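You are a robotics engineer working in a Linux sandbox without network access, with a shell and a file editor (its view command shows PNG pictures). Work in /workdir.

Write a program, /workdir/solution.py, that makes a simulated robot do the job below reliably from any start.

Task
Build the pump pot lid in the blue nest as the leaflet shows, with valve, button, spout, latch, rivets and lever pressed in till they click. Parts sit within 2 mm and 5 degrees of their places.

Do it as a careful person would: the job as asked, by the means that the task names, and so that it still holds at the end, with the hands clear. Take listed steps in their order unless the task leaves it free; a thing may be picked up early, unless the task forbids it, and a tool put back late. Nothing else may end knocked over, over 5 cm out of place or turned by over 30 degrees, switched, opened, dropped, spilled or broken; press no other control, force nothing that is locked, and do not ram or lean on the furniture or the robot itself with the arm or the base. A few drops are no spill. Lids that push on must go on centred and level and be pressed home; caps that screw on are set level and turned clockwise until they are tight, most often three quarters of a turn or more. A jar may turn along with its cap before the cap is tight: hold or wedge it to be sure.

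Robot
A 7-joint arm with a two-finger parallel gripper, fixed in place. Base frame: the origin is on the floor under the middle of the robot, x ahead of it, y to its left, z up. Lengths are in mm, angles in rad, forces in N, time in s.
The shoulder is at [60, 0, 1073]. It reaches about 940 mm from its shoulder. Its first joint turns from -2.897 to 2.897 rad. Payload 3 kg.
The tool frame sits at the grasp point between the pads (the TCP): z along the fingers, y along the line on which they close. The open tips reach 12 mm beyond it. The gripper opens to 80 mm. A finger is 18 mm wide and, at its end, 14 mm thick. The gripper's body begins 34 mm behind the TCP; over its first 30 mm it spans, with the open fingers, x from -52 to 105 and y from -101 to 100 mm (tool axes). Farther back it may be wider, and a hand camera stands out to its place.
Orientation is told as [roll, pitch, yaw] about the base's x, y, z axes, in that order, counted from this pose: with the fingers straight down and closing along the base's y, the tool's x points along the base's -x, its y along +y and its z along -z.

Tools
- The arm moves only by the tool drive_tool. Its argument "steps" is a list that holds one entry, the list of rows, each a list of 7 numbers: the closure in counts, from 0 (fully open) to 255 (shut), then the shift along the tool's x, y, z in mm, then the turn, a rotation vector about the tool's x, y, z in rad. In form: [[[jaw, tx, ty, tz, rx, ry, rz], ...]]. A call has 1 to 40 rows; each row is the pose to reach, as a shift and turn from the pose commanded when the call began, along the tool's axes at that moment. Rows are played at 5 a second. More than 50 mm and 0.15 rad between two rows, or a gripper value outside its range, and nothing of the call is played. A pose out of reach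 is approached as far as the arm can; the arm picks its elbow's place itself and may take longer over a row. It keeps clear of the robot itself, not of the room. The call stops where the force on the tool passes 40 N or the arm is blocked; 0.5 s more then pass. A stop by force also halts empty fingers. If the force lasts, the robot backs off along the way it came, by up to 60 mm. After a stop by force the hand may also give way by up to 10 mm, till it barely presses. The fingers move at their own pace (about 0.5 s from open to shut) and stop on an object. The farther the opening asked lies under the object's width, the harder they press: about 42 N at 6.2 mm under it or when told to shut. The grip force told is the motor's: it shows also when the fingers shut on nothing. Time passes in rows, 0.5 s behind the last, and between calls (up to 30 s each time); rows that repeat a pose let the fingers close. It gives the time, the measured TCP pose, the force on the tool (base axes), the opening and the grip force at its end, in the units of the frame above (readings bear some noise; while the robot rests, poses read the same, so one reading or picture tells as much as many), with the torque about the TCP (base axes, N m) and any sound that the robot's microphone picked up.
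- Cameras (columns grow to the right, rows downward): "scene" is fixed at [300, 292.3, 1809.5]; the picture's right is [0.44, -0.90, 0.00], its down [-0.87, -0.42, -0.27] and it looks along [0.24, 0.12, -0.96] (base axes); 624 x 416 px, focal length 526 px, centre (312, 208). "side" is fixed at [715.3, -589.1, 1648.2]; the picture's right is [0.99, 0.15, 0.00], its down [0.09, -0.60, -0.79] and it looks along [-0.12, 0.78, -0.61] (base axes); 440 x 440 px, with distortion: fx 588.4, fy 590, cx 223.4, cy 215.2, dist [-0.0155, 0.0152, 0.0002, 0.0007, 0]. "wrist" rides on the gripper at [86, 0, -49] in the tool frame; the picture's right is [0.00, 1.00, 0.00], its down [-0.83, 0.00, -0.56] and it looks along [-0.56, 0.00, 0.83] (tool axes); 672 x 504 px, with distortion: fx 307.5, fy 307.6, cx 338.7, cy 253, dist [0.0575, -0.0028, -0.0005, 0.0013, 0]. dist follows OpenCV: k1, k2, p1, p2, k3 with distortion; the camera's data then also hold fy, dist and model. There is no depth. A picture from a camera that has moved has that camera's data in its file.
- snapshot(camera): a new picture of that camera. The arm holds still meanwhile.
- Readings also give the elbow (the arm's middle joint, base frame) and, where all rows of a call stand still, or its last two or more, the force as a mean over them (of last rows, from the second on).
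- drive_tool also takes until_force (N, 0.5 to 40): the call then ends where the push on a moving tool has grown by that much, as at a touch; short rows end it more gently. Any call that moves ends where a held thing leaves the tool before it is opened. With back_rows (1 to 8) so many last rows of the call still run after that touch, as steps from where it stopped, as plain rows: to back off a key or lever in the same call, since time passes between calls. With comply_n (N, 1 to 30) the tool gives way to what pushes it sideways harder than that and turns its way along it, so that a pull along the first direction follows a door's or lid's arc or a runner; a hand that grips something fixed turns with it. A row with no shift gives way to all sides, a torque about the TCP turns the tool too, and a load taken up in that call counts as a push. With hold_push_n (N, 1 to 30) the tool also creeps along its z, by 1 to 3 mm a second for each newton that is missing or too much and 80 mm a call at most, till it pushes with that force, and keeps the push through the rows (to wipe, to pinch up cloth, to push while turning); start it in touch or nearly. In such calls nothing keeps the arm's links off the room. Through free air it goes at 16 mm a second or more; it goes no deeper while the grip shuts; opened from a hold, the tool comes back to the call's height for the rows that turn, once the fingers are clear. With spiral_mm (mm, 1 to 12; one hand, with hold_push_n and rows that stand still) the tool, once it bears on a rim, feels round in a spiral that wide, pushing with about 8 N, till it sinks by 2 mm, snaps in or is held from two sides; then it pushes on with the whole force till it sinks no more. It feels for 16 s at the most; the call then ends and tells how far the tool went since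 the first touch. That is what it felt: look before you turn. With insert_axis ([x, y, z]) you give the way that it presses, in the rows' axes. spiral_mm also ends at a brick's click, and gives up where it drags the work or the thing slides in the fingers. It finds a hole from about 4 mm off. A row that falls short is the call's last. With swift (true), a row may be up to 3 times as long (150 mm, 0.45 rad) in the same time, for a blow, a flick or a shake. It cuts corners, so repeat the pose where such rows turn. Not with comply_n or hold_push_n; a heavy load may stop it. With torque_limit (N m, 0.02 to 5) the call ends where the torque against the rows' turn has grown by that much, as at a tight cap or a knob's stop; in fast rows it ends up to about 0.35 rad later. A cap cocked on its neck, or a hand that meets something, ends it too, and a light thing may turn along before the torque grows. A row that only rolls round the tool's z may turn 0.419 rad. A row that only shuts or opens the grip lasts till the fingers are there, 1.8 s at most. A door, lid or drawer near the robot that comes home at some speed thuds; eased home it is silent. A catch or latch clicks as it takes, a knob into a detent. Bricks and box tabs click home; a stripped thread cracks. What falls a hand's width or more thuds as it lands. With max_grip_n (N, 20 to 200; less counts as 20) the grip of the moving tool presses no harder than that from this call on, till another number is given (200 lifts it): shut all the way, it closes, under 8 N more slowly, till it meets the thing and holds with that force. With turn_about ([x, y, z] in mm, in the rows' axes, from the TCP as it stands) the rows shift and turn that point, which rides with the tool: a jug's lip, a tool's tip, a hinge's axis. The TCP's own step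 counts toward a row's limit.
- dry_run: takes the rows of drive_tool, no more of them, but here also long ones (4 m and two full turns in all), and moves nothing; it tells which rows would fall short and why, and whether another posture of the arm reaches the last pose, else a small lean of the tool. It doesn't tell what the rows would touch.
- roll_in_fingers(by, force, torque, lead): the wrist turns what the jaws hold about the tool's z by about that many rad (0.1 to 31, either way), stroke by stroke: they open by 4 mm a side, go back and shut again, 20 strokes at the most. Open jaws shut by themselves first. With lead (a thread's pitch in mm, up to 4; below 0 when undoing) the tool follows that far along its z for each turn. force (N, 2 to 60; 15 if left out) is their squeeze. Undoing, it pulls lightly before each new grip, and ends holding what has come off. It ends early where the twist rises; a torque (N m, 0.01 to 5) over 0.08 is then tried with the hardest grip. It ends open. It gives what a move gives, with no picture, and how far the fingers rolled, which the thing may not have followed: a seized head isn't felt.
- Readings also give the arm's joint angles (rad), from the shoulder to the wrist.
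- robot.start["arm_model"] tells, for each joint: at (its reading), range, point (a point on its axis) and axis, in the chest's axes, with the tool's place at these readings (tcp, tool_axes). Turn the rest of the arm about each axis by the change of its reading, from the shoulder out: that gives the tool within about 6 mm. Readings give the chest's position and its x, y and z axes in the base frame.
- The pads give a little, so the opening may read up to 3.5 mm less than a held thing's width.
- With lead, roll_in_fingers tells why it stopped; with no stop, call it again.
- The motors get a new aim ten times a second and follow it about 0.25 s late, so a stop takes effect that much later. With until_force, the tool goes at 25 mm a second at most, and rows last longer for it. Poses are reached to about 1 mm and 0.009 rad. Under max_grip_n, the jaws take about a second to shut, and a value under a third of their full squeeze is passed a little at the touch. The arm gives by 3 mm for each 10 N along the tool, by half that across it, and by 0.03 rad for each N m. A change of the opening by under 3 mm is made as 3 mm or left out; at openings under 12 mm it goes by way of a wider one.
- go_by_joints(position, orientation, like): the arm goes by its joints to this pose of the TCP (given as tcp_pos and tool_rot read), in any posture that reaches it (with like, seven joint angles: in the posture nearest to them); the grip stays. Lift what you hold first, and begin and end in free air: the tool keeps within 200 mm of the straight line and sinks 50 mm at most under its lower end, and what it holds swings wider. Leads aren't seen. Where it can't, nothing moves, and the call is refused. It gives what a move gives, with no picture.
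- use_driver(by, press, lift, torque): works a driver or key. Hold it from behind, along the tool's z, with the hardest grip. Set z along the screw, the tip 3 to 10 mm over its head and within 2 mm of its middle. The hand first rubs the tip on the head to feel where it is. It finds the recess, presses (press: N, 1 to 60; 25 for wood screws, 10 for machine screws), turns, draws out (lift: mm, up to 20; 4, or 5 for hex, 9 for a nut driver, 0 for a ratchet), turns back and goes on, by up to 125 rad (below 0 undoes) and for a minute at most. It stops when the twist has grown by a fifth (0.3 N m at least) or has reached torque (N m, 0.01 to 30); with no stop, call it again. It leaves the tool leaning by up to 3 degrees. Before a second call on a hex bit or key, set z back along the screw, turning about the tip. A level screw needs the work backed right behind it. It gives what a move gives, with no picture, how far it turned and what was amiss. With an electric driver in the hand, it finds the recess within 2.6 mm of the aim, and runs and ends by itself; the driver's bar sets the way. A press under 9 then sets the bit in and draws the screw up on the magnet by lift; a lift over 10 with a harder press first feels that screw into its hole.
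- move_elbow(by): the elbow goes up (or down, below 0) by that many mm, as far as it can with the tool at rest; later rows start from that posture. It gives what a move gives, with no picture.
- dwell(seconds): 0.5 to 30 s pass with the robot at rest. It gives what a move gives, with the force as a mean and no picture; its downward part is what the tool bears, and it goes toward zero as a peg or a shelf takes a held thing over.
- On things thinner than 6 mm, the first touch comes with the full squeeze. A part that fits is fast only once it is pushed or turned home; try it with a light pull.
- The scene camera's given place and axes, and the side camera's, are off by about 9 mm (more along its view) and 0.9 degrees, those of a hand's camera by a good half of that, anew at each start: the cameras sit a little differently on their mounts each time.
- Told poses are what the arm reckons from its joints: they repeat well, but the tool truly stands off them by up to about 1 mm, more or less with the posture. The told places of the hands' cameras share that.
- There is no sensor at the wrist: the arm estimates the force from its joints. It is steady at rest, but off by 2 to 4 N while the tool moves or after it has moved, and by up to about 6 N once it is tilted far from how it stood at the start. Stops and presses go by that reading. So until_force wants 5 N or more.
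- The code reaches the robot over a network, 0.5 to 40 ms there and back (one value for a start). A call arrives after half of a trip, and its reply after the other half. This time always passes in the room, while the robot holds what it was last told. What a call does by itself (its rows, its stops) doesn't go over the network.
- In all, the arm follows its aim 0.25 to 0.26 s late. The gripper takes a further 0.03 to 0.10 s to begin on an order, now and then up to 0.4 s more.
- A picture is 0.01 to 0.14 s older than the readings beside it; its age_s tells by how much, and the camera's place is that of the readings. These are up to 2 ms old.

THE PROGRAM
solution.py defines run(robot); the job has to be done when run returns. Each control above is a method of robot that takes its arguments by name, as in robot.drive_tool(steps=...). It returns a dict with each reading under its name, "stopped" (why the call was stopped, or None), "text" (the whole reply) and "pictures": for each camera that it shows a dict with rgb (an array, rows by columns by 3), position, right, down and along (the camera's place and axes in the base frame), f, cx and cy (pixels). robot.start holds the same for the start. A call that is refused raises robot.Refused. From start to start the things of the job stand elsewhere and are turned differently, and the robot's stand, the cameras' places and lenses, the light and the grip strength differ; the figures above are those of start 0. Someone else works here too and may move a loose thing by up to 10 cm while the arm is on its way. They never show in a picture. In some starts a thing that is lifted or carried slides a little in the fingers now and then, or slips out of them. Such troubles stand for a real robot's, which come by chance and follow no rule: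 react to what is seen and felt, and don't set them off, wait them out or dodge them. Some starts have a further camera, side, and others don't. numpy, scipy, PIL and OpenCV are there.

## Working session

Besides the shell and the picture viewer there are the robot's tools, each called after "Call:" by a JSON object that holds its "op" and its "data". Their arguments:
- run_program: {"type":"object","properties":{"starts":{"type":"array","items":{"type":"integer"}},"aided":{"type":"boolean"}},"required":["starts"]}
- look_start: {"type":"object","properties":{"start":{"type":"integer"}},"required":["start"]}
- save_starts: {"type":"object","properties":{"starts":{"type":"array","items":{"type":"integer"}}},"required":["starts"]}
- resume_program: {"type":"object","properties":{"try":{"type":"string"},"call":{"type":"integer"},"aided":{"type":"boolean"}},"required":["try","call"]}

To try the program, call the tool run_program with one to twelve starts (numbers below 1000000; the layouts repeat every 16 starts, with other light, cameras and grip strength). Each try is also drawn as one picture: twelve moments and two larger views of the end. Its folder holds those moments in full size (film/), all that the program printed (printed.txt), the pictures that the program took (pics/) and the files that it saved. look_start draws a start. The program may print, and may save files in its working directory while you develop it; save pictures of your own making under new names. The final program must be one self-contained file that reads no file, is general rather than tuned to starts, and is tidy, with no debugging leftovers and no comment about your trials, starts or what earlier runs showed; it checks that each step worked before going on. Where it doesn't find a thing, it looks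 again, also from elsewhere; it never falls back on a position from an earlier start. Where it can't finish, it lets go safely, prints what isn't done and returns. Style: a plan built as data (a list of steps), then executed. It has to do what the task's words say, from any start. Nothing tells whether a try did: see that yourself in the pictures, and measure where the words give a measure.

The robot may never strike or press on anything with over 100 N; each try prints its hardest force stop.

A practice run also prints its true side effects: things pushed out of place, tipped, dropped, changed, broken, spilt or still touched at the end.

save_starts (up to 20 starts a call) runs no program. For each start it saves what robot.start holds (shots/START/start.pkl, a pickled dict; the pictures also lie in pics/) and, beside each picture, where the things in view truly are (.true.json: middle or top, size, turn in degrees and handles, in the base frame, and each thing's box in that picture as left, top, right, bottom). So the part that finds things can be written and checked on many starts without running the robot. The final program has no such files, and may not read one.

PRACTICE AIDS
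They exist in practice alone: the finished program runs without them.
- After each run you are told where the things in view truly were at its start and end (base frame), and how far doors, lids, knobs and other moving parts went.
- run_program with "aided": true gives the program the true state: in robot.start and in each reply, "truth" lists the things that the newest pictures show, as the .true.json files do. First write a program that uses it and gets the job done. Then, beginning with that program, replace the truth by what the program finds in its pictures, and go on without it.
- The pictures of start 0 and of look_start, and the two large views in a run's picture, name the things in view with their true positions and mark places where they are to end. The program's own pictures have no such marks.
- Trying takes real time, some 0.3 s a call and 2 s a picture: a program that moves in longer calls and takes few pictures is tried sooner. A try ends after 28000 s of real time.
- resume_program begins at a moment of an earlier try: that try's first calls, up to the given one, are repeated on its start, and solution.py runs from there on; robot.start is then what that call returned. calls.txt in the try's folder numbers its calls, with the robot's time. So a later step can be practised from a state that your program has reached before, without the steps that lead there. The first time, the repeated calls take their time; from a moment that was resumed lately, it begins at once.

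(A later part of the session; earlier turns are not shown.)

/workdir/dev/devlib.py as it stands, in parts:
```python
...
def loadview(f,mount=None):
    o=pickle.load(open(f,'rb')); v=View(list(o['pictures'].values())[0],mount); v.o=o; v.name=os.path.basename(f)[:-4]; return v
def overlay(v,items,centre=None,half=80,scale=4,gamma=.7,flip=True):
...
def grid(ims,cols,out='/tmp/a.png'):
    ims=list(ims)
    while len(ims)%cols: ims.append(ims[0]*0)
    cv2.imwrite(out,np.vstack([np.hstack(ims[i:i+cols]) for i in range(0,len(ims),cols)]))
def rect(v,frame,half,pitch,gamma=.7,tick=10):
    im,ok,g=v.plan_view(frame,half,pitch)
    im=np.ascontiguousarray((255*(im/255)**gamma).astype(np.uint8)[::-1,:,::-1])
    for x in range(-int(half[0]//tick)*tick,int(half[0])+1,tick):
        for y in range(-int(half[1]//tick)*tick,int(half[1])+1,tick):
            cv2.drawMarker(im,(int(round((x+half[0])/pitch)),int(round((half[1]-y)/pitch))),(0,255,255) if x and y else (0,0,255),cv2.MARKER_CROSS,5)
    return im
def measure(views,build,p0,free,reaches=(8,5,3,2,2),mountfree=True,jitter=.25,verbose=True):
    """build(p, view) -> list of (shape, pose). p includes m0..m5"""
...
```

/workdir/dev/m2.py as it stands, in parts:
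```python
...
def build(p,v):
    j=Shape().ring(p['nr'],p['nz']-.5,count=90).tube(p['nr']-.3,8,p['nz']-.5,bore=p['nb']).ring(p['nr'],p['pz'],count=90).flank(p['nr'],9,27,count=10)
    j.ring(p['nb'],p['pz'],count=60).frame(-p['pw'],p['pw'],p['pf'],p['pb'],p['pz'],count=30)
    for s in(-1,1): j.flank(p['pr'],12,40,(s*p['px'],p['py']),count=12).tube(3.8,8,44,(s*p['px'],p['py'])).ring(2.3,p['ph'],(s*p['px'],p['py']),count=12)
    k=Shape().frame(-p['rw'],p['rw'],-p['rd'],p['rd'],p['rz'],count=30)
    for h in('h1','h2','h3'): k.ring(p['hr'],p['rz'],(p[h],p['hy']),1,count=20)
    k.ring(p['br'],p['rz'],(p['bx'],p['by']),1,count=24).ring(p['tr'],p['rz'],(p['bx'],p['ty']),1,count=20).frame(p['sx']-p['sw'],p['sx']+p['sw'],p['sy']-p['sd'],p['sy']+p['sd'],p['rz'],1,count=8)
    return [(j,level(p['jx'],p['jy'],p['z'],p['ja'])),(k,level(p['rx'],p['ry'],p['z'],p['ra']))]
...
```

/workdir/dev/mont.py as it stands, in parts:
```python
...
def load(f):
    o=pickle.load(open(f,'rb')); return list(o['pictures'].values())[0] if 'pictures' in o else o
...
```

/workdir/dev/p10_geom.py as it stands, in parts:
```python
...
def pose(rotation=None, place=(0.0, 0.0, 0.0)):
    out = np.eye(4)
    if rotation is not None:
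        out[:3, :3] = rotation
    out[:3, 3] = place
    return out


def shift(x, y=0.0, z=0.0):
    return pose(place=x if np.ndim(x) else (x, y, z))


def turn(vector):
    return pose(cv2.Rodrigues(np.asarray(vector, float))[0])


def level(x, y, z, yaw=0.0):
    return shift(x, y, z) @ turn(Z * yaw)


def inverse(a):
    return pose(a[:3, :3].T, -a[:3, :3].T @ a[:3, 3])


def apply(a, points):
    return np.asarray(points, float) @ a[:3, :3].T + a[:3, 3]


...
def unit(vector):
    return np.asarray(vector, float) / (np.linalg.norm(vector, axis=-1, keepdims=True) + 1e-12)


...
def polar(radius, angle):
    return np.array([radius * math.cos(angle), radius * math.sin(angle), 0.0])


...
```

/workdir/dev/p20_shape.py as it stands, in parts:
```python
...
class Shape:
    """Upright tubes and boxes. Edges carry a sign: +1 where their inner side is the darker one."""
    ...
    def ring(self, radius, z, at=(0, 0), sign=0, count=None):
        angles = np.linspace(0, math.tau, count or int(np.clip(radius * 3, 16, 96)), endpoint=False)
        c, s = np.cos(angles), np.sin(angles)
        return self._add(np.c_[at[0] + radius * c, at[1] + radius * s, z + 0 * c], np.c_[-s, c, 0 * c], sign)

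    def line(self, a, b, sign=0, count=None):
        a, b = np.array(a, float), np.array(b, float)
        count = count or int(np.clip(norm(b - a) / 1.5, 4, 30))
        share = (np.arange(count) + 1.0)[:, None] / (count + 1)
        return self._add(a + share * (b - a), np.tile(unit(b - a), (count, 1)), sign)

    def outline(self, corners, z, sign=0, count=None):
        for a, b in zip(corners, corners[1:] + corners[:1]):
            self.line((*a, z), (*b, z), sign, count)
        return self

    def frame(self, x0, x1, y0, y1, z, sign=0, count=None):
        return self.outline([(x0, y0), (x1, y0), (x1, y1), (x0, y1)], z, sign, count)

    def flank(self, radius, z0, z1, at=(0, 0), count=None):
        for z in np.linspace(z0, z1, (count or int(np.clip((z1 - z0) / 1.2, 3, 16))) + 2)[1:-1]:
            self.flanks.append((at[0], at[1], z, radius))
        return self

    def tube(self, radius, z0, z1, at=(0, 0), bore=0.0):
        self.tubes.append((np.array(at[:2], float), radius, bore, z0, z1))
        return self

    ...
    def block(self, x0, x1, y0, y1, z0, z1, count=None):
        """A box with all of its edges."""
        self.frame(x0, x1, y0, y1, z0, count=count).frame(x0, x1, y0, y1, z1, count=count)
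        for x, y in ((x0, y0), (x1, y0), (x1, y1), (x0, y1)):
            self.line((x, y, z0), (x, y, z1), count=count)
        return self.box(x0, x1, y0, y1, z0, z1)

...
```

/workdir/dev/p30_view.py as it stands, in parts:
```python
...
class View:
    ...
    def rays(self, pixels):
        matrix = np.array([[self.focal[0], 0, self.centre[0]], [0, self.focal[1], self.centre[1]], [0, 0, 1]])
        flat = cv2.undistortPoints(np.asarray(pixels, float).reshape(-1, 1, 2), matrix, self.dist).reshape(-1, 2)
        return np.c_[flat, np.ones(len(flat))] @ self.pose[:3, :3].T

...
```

View /tmp/a.png

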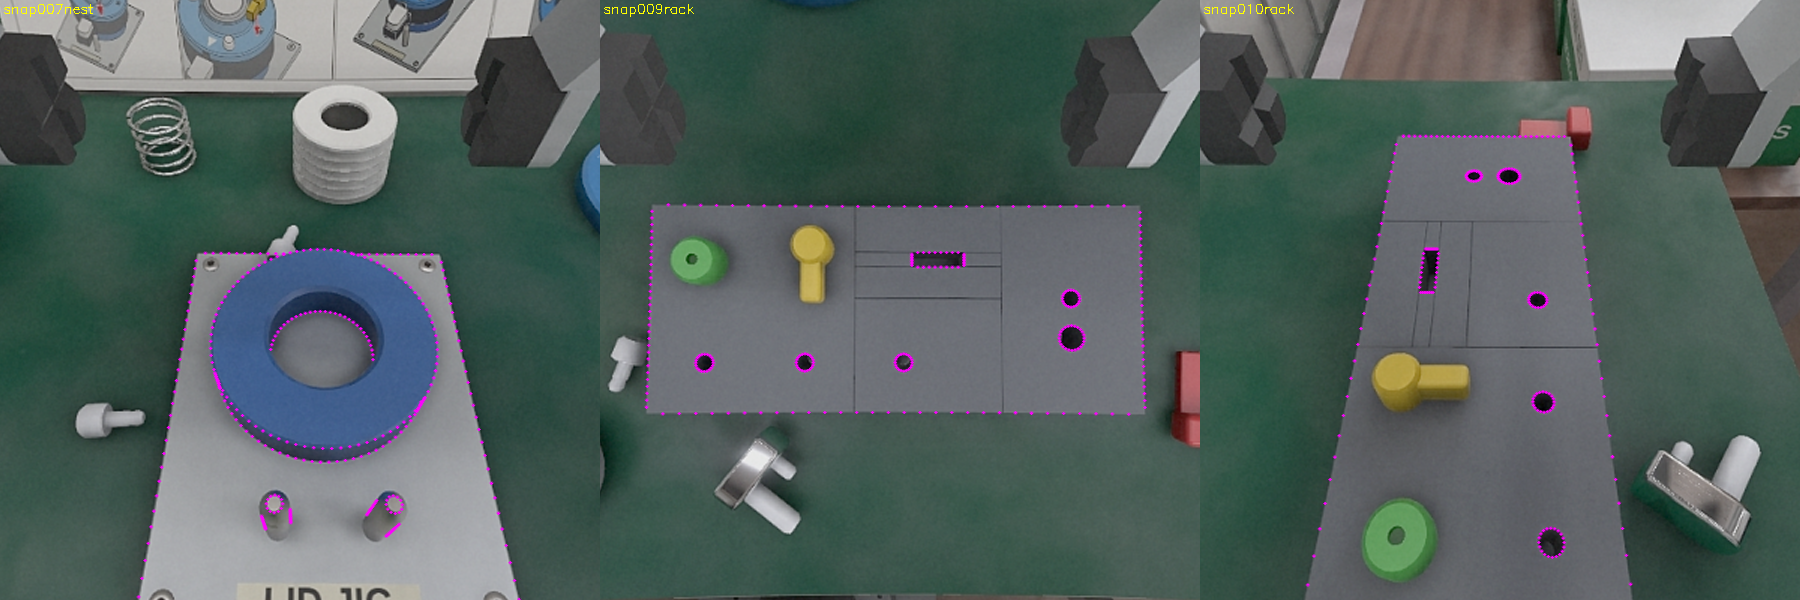

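```bash
cd /workdir/dev; cat > m3.py <<'E'
from devlib import *
fs=sorted(glob.glob('../runs/004_start7/snap*.pkl'))
p7=pickle.load(open('p7.pkl','rb')); M={k:p7[k] for k in p7 if k[0]=='m'}
mount=shift(p7['m0'],p7['m1'],p7['m2'])@turn([p7['m3'],p7['m4'],p7['m5']])
V=[loadview(f,mount) for f in fs]
def tri(vs,pxs):
    A=np.zeros((3,3));b=np.zeros(3)
    for v,uv in zip(vs,pxs):
        d=unit(v.rays([uv])[0]); N=np.eye(3)-np.outer(d,d); A+=N;b+=N@v.eye
    return np.linalg.solve(A,b)
if __name__=='__main__':
    H=level(253,699,0,np.radians(116))@shift(0,14,0)
    def px(col,row,x,y): return [671-(170+(x-627*col)/1.9),503-(120+(y-494*row)/1.9)]
    for nm,pts in dict(boss=[(880,179),(1521,157),(387,715)],centre=[(908,347),(1530,322),(252,791)],big=[(983,140),(1643,99),(516,853)]).items():
        print(nm,np.round(apply(inverse(H),tri(V[20:23],[px(1,0,*pts[0]),px(2,0,*pts[1]),px(0,1,*pts[2])])),1))
    a=np.hstack([rect(V[21],shift(0,0,808)@H,(70,100),.25,.5),rect(V[22],shift(0,0,785)@H,(70,100),.25,.5),rect(V[12],level(578,418,758,np.radians(-176)),(70,100),.25,.8)])
    cv2.imwrite('/tmp/a.png',a)
E
python3 m3.py
```

```text
boss [ 20.2 -36.5 807.1]
centre [-1.000e+00 -4.000e-01  7.769e+02]
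big [-4.000e-01 -8.150e+01  7.874e+02]
```

View /tmp/a.png

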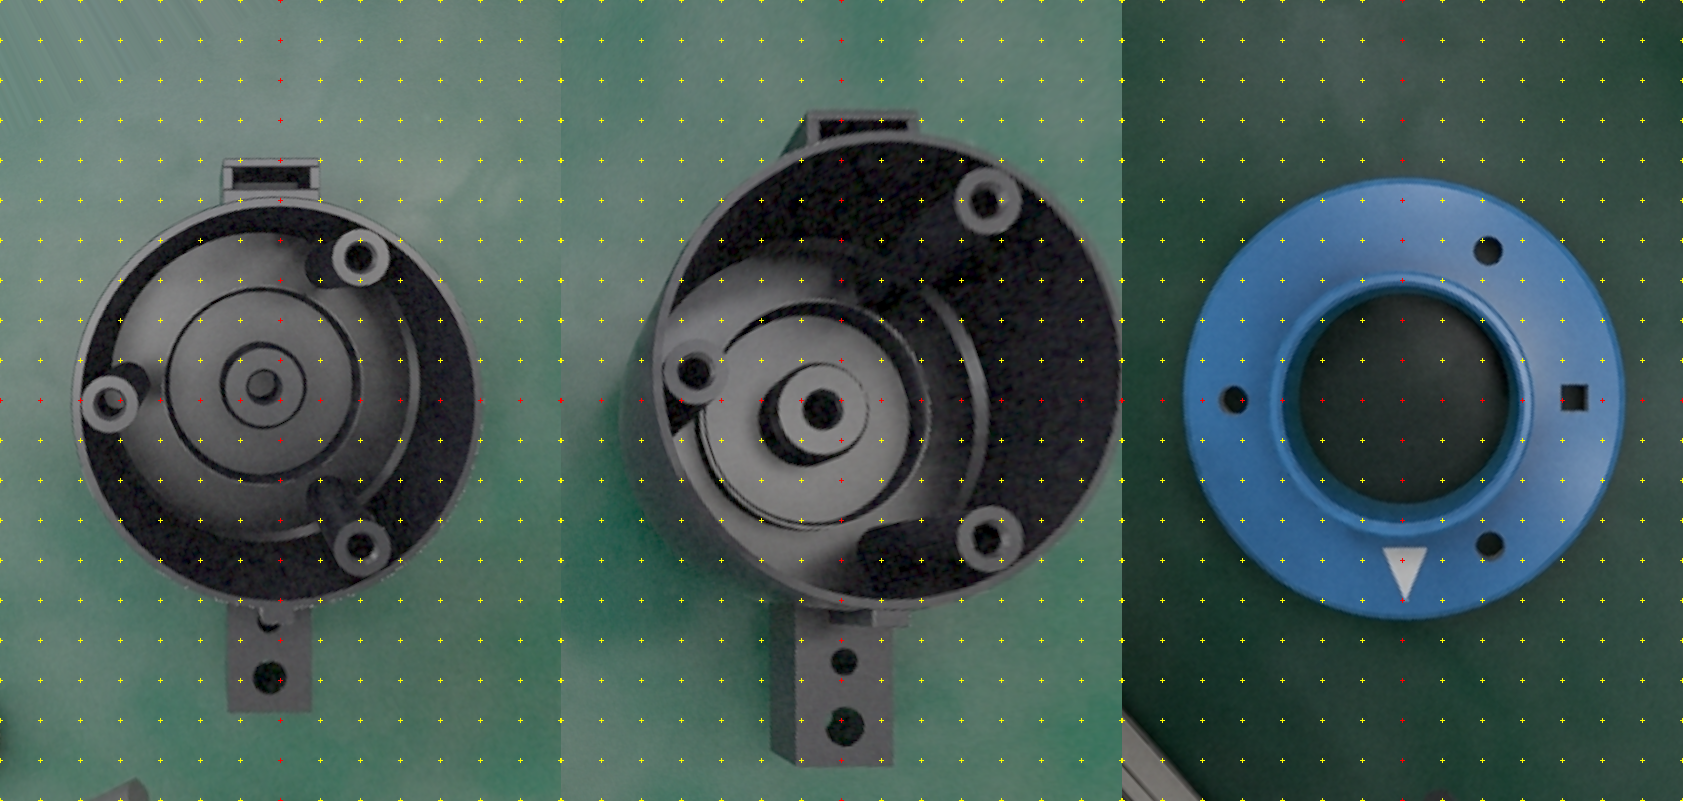

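```bash
cd /workdir/dev; cat > m4.py <<'E'
from m3 import *
H=level(253,699,0,np.radians(116))@shift(-1,13.6,0)
def run(vs,build,p,fixed=(),first=('x','y','a'),half=130,scale=2.2,reaches=(4,3,2,2)):
    p={**p,**M}
    p=measure(vs,build,p,list(first),reaches=(8,5),jitter=0,mountfree=False,verbose=False)
    p=measure(vs,build,p,[k for k in p if k not in M and k not in fixed],reaches=reaches,mountfree=False,jitter=.12)
    return [overlay(v,build(p,v),None,half,scale,.5) for v in vs]
def hb(p,v):
    s=Shape().ring(p['R'],p['h'],count=90).ring(p['r'],p['h'],sign=1,count=90).tube(51.7,16,57.5,bore=50).flank(p['R2'],20,55,count=12).ring(p['R2'],p['z0'],count=60)
    for a in(60,180,300):
        at=polar(p['bR'],np.radians(a)); s.ring(p['br'],p['bz'],at,-1,count=24).ring(p['hr'],p['bz']-1,at,1,count=16).tube(6.7,20,56.5,at,bore=5)
    s.ring(p['cr'],p['cz'],sign=-1,count=30).ring(p['ch'],p['cz']-1,sign=1,count=20).ring(p['gr'],p['gz'],count=60)
    s.frame(-p['tw'],p['tw'],p['ty'],-52,p['tz'],count=12).ring(p['t1'],p['tz'],(0,p['y1']),1,count=20).ring(p['t2'],p['tz'],(0,p['y2']),1,count=20).box(-11.5,11.5,-90,-52,22,36)
    s.line((-p['tw'],p['ty'],p['tb']),(-p['tw'],-55,p['tb']),count=10).line((p['tw'],p['ty'],p['tb']),(p['tw'],-55,p['tb']),count=10)
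    s.frame(-p['lw'],p['lw'],52,p['ly'],p['lz'],count=10).frame(-p['sw'],p['sw'],p['s0'],p['s1'],p['lz'],1,count=8)
    return [(s,level(p['x'],p['y'],749.4,p['a']))]
ims=run(V[20:23],hb,dict(x=H[0,3],y=H[1,3],a=np.radians(116),R=52,h=58,r=49.5,R2=52,z0=16,bR=42,br=7,bz=58,hr=3.4,cr=12,cz=27.5,ch=4,gr=30,gz=23,tw=12,ty=-91,tz=38,t1=5,y1=-81.5,t2=3.5,y2=-65.5,tb=22,lw=13.5,ly=64,lz=46,sw=10.7,s0=56,s1=62),half=150,scale=2)
def cb(p,v):
    s=Shape().ring(p['R'],p['h']-.7,count=90).ring(p['R'],p['z0'],count=90).tube(54.5,2,7,bore=28).tube(30.5,7,28,bore=28.5).ring(p['cR'],p['cz']-.5,count=70).ring(p['cr'],p['cz']-.5,count=70).flank(p['cR'],11,27,count=10).ring(p['cr'],p['z1'],sign=1,count=60)
    for a in(60,180,300):
        at=polar(p['bR'],np.radians(a)); s.ring(p['hr'],p['h'],at,1,count=16)
    s.frame(p['qx']-p['qw'],p['qx']+p['qw'],-p['qw'],p['qw'],p['h'],1,count=5)
    s.outline([(0,p['a0']),(p['aw'],p['a1']),(-p['aw'],p['a1'])],p['h'],-1,count=8)
    return [(s,level(p['x'],p['y'],749.4,p['a']))]
ims+=run([V[11],V[12],V[9]],cb,dict(x=578,y=418,a=np.radians(-176),R=55,h=9,z0=1,cR=31,cz=29,cr=28,z1=3,bR=42,hr=3.5,qx=42.5,qw=3.4,a0=-50,a1=-37,aw=5.5),half=150,scale=2)
grid(ims,3)
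E
python3 m4.py
```

```text
med|r| [0.13 0.15 0.21] jitter rms [0.11 0.12 0.09 0.05 0.04 0.02]
x=241.19±0.08, y=692.30±0.1, a=2.0294±0.001, R=51.24±0.09, h=58.19±0.2, r=49.32±0.09, R2=51.77±0.1, z0=17.89±2, bR=41.91±0.1, br=6.98±0.06, bz=58.16±0.3, hr=3.35±0.09, cr=11.50±0.1, cz=28.34±0.4, ch=5.48±0.2, gr=30.13±0.1, gz=23.77±0.4, tw=12.03±0.1, ty=-90.69±0.3, tz=38.33±0.4, t1=4.75±0.1, y1=-80.80±0.3, t2=3.34±0.2, y2=-64.82±0.3, tb=22.46±1, lw=12.76±0.1, ly=63.44±0.2, lz=47.77±0.4, sw=10.48±0.1, s0=55.22±0.2, s1=61.72±0.2
med|r| [0.13 0.14 0.37] jitter rms [0.07 0.04 0.01 0.01 0.02 0.01]
x=577.66±0.1, y=417.35±0.1, a=-3.0665±0.003, R=54.96±0.1, h=10.09±0.3, z0=1.04±0.5, cR=29.39±0.1, cz=28.69±0.3, cr=26.22±0.08, z1=9.06±0.5, bR=41.76±0.2, hr=3.23±0.1, qx=42.04±0.2, qw=3.08±0.1, a0=-50.26±1, a1=-36.94±0.3, aw=5.65±0.5
```

View /tmp/a.png

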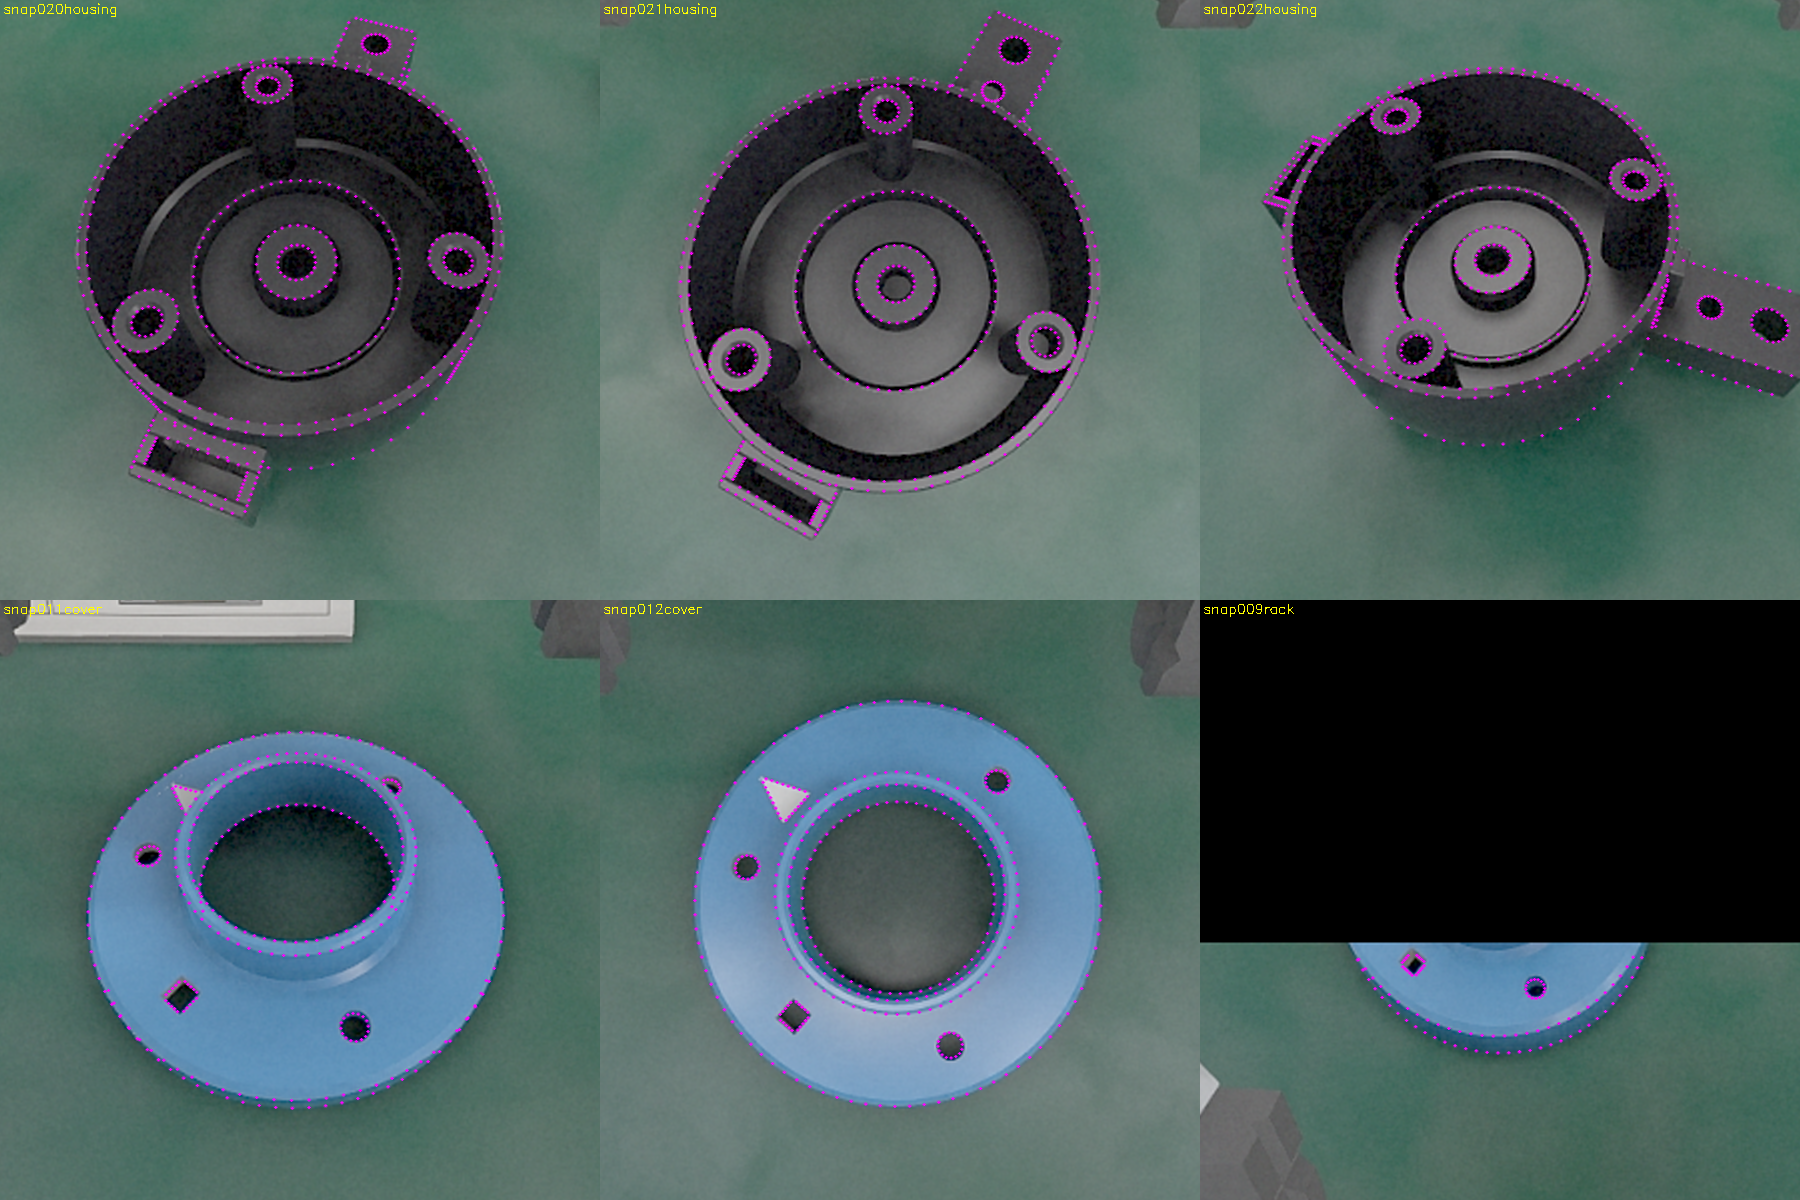

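```bash
cd /workdir/dev; cat > m5.py <<'E'
from m3 import *
def run(vs,build,p,fixed=(),first=('x','y','a'),half=50,scale=4,reaches=(4,3,2,2),n=2):
    p={**p,**M}
    p=measure(vs,build,p,list(first),reaches=(8,5),jitter=0,mountfree=False,verbose=False)
    p=measure(vs,build,p,[k for k in p if k not in M and k not in fixed],reaches=reaches,mountfree=False,jitter=.12)
    return [overlay(v,build(p,v),None,half,scale,.7) for v in vs[:n]]
def lying(p): return level(p['x'],p['y'],p['z'],p['a'])@turn(Y*(np.pi/2+p['t']))   # part z -> heading a
def riv(p,v):
    s=Shape().flank(p['R'],1,8,count=8).ring(p['R'],0,count=30).ring(p['R2'],p['h'],count=30).tube(6.3,0,8.6).flank(p['r'],-11,-1,count=8).tube(2.8,-13,0).ring(p['r2'],-p['l'],count=16).ring(p['r'],0,count=16)
    return [(s,lying(p))]
c=np.array([284,531,0])+polar(2,np.radians(138))
ims=run([V[19],V[7],V[8]],riv,dict(x=c[0],y=c[1],z=756,a=np.radians(138),t=0,R=6.5,R2=5.5,h=10,r=3,r2=2,l=14))
def lat(p,v):
    s=Shape().block(-p['w'],p['w'],-p['d'],p['d'],-p['l'],0,count=10).block(-p['W'],p['W'],p['D0'],p['D1'],0,p['h'],count=10)
    return [(s,lying(p)@turn(Z*np.pi/2))]
a=np.radians(-48-90); c=np.array([534,125,0])+polar(8,a)
ims+=run(V[16:19],lat,dict(x=c[0],y=c[1],z=756.5,a=a,t=0,w=10,d=2.5,l=28,W=11.6,D0=-6.4,D1=6.4,h=11.7),half=66,scale=200/66)
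def spo(p,v):
    s=Shape().flank(p['R'],-22,-1,count=14).tube(4.3,-24,0).ring(p['R2'],-p['l'],count=20).flank(p['r'],-9,-1,(0,p['s']),count=8).tube(2.8,-10,0,(0,p['s'])).ring(p['r2'],-p['l2'],(0,p['s']),count=16)
    s.box(-10.5,10.5,-8,23,0,11.5)
    for x in(-p['w'],p['w']): s.line((x,0,0),(x,22,0),count=10).line((x,0,p['h']),(x,22,p['h']),count=10).line((x,p['e'],1),(x,p['e'],11),count=6)
    return [(s,lying(p))]
P0=tri([V[14],V[15]],[[671-(235+(975-600)/3),503-(175+205/3)],[671-(235+(1322-1200)/3),503-(175+332/3)]])
P1=tri([V[14],V[15]],[[671-(235+(828-600)/3),503-(175+216/3)],[671-(235+(1483-1200)/3),503-(175+323/3)]])
print(P0,P1)
a=np.radians(-102-90); c=P0+polar(25,a); print(apply(inverse(level(*c,a)@turn(Y*np.pi/2)),P1))
sg=1
def spo2(p,v): return [(spo(p,v)[0][0],lying(p)@turn(Z*np.pi))]
ims+=run([V[14],V[15],V[13],V[10],V[9]],spo2,dict(x=c[0],y=c[1],z=760.5,a=a,t=0,R=4.5,R2=3.5,l=25,r=3,r2=2,s=16,l2=11,w=11,h=12,e=24),half=66,scale=200/66)
K=level(p7['rx'],p7['ry'],749.4,p7['ra'])
def val(p,v):
    s=Shape().ring(p['R'],p['h'],count=30).ring(p['R2'],0,count=30).flank(p['R2'],1,9,count=8).tube(8.5,0,10).ring(p['r'],p['h'],sign=1,count=12)
    return [(s,K@shift(p['x'],p['y'],30.4))]
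ims+=run([V[9],V[10]],val,dict(x=-77,y=20,R=7,R2=9,h=13,r=2),first=('x','y'))
def lev(p,v):
    s=Shape().ring(p['R'],p['h'],count=30).flank(p['R2'],1,11,count=8).ring(p['R2'],0,count=30).tube(7.2,0,13).block(-p['w'],p['w'],-p['l'],-6,p['z0'],p['z1'],count=8)
    return [(s,K@level(p['x'],p['y'],30.4,p['a']))]
ims+=run([V[9],V[10]],lev,dict(x=-37,y=22,a=0,R=6.5,R2=7.5,h=14,w=4.5,l=22.5,z0=3,z1=11))
def bel(p,v):
    s=Shape().ring(p['R'],p['h'],count=60).ring(p['r'],p['h'],sign=1,count=40).flank(p['R2'],3,37,count=16).ring(p['R2'],p['z0'],count=60).tube(27,0,39)
    return [(s,shift(p['x'],p['y'],749.4))]
ims+=run([V[23],V[7],V[19]],bel,dict(x=465,y=572,R=27,R2=28,h=40,r=12,z0=1),first=('x','y'),half=90,scale=200/90)
def but(p,v):
    s=Shape().ring(p['R'],p['h'],count=60).ring(p['r'],p['h2'],count=60).flank(p['R'],12,24,count=8).ring(p['R'],p['z0'],count=60).tube(24.5,10,25)
    return [(s,shift(p['x'],p['y'],749.4))]
ims+=run([V[24],V[14],V[15],V[10]],but,dict(x=307,y=308,R=25,h=24,r=18,h2=29,z0=10),first=('x','y'),half=90,scale=200/90)
def spr(p,v):
    s=Shape().ring(p['R'],p['h'],count=60).ring(p['R'],p['z0'],count=60)
    return [(s,shift(p['x'],p['y'],749.4))]
ims+=run([V[23],V[7]],spr,dict(x=398,y=653,R=16.5,h=31,z0=1),first=('x','y'),half=66,scale=200/66)
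grid([cv2.resize(i,(400,400)) for i in ims],4)
E
python3 m5.py
```

```text
med|r| [0.26 0.15 0.26] jitter rms [0.01 0.02 0.01 0.01 0.01 0.  ]
x=282.29±0.1, y=532.05±0.2, z=756.38±0.3, a=2.4219±0.01, t=-0.02±0.02, R=6.46±0.1, R2=4.84±0.3, h=10.22±0.2, r=2.96±0.1, r2=1.22±0.4, l=14.12±0.2
med|r| [0.23 0.66 0.29] jitter rms [0.04 0.02 0.01 0.01 0.01 0.  ]
x=527.89±0.1, y=119.34±0.1, z=754.57±0.4, a=-2.4175±0.004, t=0.0032±0.01, w=9.77±0.07, d=0.00±0.2, l=27.02±0.2, W=11.41±0.1, D0=-4.75±0.6, D1=8.03±0.5, h=12.26±0.2
[367.12188803 213.95847496 761.39450925] [381.20356096 230.17523922 760.94215378]
[  0.45235546 -18.79013348 -35.40229972]
med|r| [0.32 0.37 0.63 0.51 0.47] jitter rms [0.02 0.01 0.01 0.   0.01 0.  ]
x=346.14±0.7, y=224.35±1, z=761.53±0.8, a=-3.49±0.05, t=-0.01±0.04, R=3.36±7, R2=3.19±0.2, l=25.06±1, r=3.03±0.4, r2=0.38±0.3, s=13.19±0.9, l2=9.58±0.6, w=9.67±2, h=12.45±7, e=22.69±7
med|r| [0.12 0.11] jitter rms [0.02 0.05 0.01 0.02 0.01 0.  ]
x=-77.23±0.1, y=18.20±0.1, R=7.51±0.09, R2=8.98±0.1, h=12.68±0.5, r=2.08±0.1
med|r| [0.2  0.16] jitter rms [0.02 0.03 0.   0.01 0.01 0.  ]
x=-33.09±0.2, y=24.18±0.2, a=0.0003±0.01, R=6.08±0.1, R2=7.53±0.2, h=13.90±0.5, w=3.86±0.1, l=21.76±0.2, z0=0.75±0.9, z1=10.17±0.5
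med|r| [0.1  0.14 0.37] jitter rms [0.03 0.05 0.03 0.01 0.02 0.02]
x=464.72±0.3, y=571.50±0.2, R=28.03±0.1, R2=27.98±0.1, h=38.81±0.3, r=12.62±7, z0=1.36±0.4
med|r| [0.22 0.2  0.26] jitter rms [0.01 0.01 0.01 0.01 0.   0.  ]
x=306.46±0.1, y=307.50±0.1, R=25.12±0.1, h=25.62±0.4, r=17.81±0.1, h2=28.78±0.2, z0=7.32±0.3
med|r| [0.31 0.32] jitter rms [0.01 0.01 0.   0.   0.   0.  ]
x=398.36±0.3, y=652.94±0.5, R=16.42±0.1, h=30.28±0.6, z0=1.82±0.7
```

View /tmp/a.png

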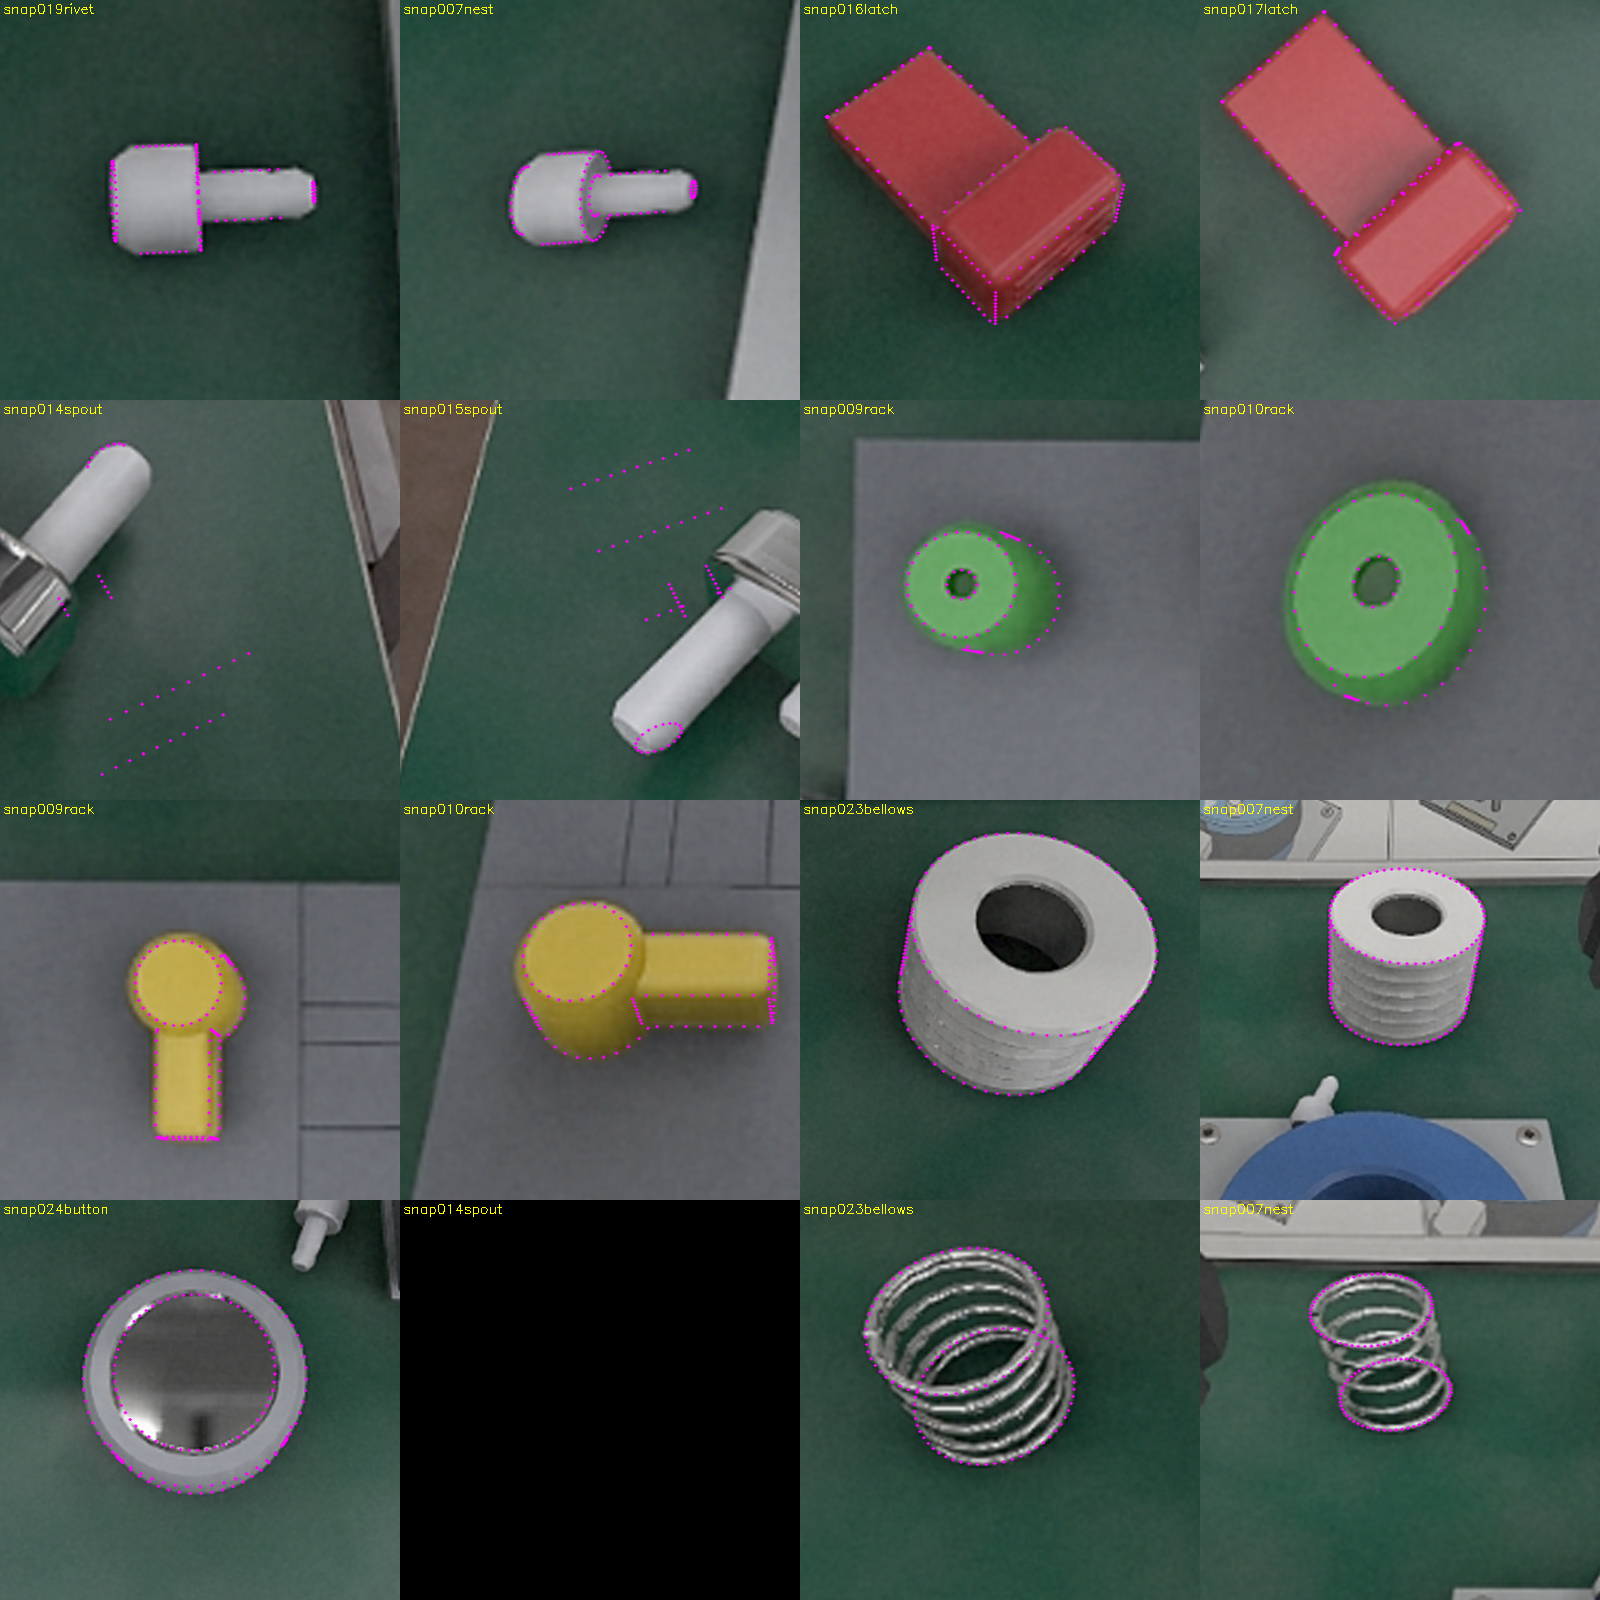

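```bash
cd /workdir/dev; python3 - <<'E'
s=open('m5.py').read()
head=s[:s.index('def riv')]
open('m6.py','w').write(head+'''
def lat(p,v):
    s=Shape().block(-p['w'],p['w'],p['d0'],p['d1'],-p['l'],0,count=10).block(-p['W'],p['W'],p['D0'],p['D1'],0,p['h'],count=10)
    return [(s,lying(p)@turn(Z*np.pi/2))]
ims=run(V[16:19]+[V[9]],lat,dict(x=527.9,y=119.3,z=752.3,a=-2.4175,t=0,w=10,d0=-2.5,d1=2.5,l=27,W=11.6,D0=-2.5,D1=10.5,h=12.2),fixed=('z','t'),half=66,scale=6,n=3)
def spo(p,v):
    s=Shape().flank(p['R'],-22,-1,count=14).tube(4.3,-24,0).ring(p['R2'],-p['l'],count=20).flank(p['r'],-9,-1,(0,p['s']),count=8).tube(2.8,-10,0,(0,p['s'])).ring(p['r2'],-p['l2'],(0,p['s']),count=16)
    s.box(-10.5,10.5,-5,23,0,11.5)
    for x in(-p['w'],p['w']): s.line((x,0,p['b']),(x,22,p['b']),count=10).line((x,0,p['h']),(x,22,p['h']),count=10).line((x,p['e'],1),(x,p['e'],11),count=6).line((x*.45,p['f'],1),(x*.45,p['f'],11),count=6)
    return [(s,lying(p)@turn(Z*np.pi))]
a=np.radians(97); c=np.array([367.1,214,761])+polar(25,a)
ims+=run([V[14],V[15],V[13],V[10],V[9]],spo,dict(x=c[0],y=c[1],z=760.5,a=a,t=0,R=4.5,R2=3.5,l=25,r=3,r2=2,s=16,l2=11,w=11,h=12,e=24,b=0,f=-9),fixed=('b',),half=66,scale=6,n=3)
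v=V[9]; a=v.o['arm']; 
R0=np.diag([-1.,1,-1]); 
Ts=[pose(Rotation.from_euler('xyz',v.o['arm']['tool_rot']).as_matrix()@R0,v.o['arm']['tcp_pos']) for v in V]
C=np.mean([inverse(T)@v.told for T,v in zip(Ts,V)],0); print(np.round(C,4), np.degrees(np.arctan2(C[0,2],C[2,2])))
cv2.imwrite('/tmp/b.png',np.hstack([rect(V[12],Ts[12]@shift(9,sg*47,0)@turn(Y*np.pi/2)@turn(Z*np.pi/2),(22,30),.08,.6,5) for sg in(1,-1)]))
grid([cv2.resize(i,(600,600)) for i in ims],3)
''')
E
python3 m6.py
```

```text
med|r| [0.32 0.56 0.31 0.37] jitter rms [0.03 0.02 0.01 0.01 0.01 0.  ]
x=528.16±0.1, y=119.38±0.1, a=-2.4079±0.004, w=9.76±0.08, d0=-2.23±0.5, d1=2.37±0.3, l=26.72±0.2, W=11.22±0.1, D0=-2.29±0.5, D1=10.69±0.3, h=12.56±0.2
med|r| [0.12 0.16 0.14 0.32 0.19] jitter rms [0.05 0.04 0.01 0.01 0.01 0.01]
x=363.60±0.1, y=238.11±0.2, z=760.88±0.2, a=1.7050±0.009, t=0.0171±0.01, R=4.53±0.06, R2=3.04±0.3, l=24.67±0.2, r=3.02±0.09, r2=1.83±0.2, s=15.98±0.1, l2=10.69±0.2, w=10.12±0.3, h=11.27±7, e=23.48±0.2, f=-8.71±0.2
[[-7.00000e-04 -8.26600e-01 -5.62800e-01  8.61233e+01]
 [ 1.00000e+00 -3.00000e-04 -9.00000e-04  7.92900e-01]
 [ 6.00000e-04 -5.62800e-01  8.26600e-01 -4.89403e+01]
 [ 0.00000e+00  0.00000e+00  0.00000e+00  1.00000e+00]] -34.24785127023243
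```

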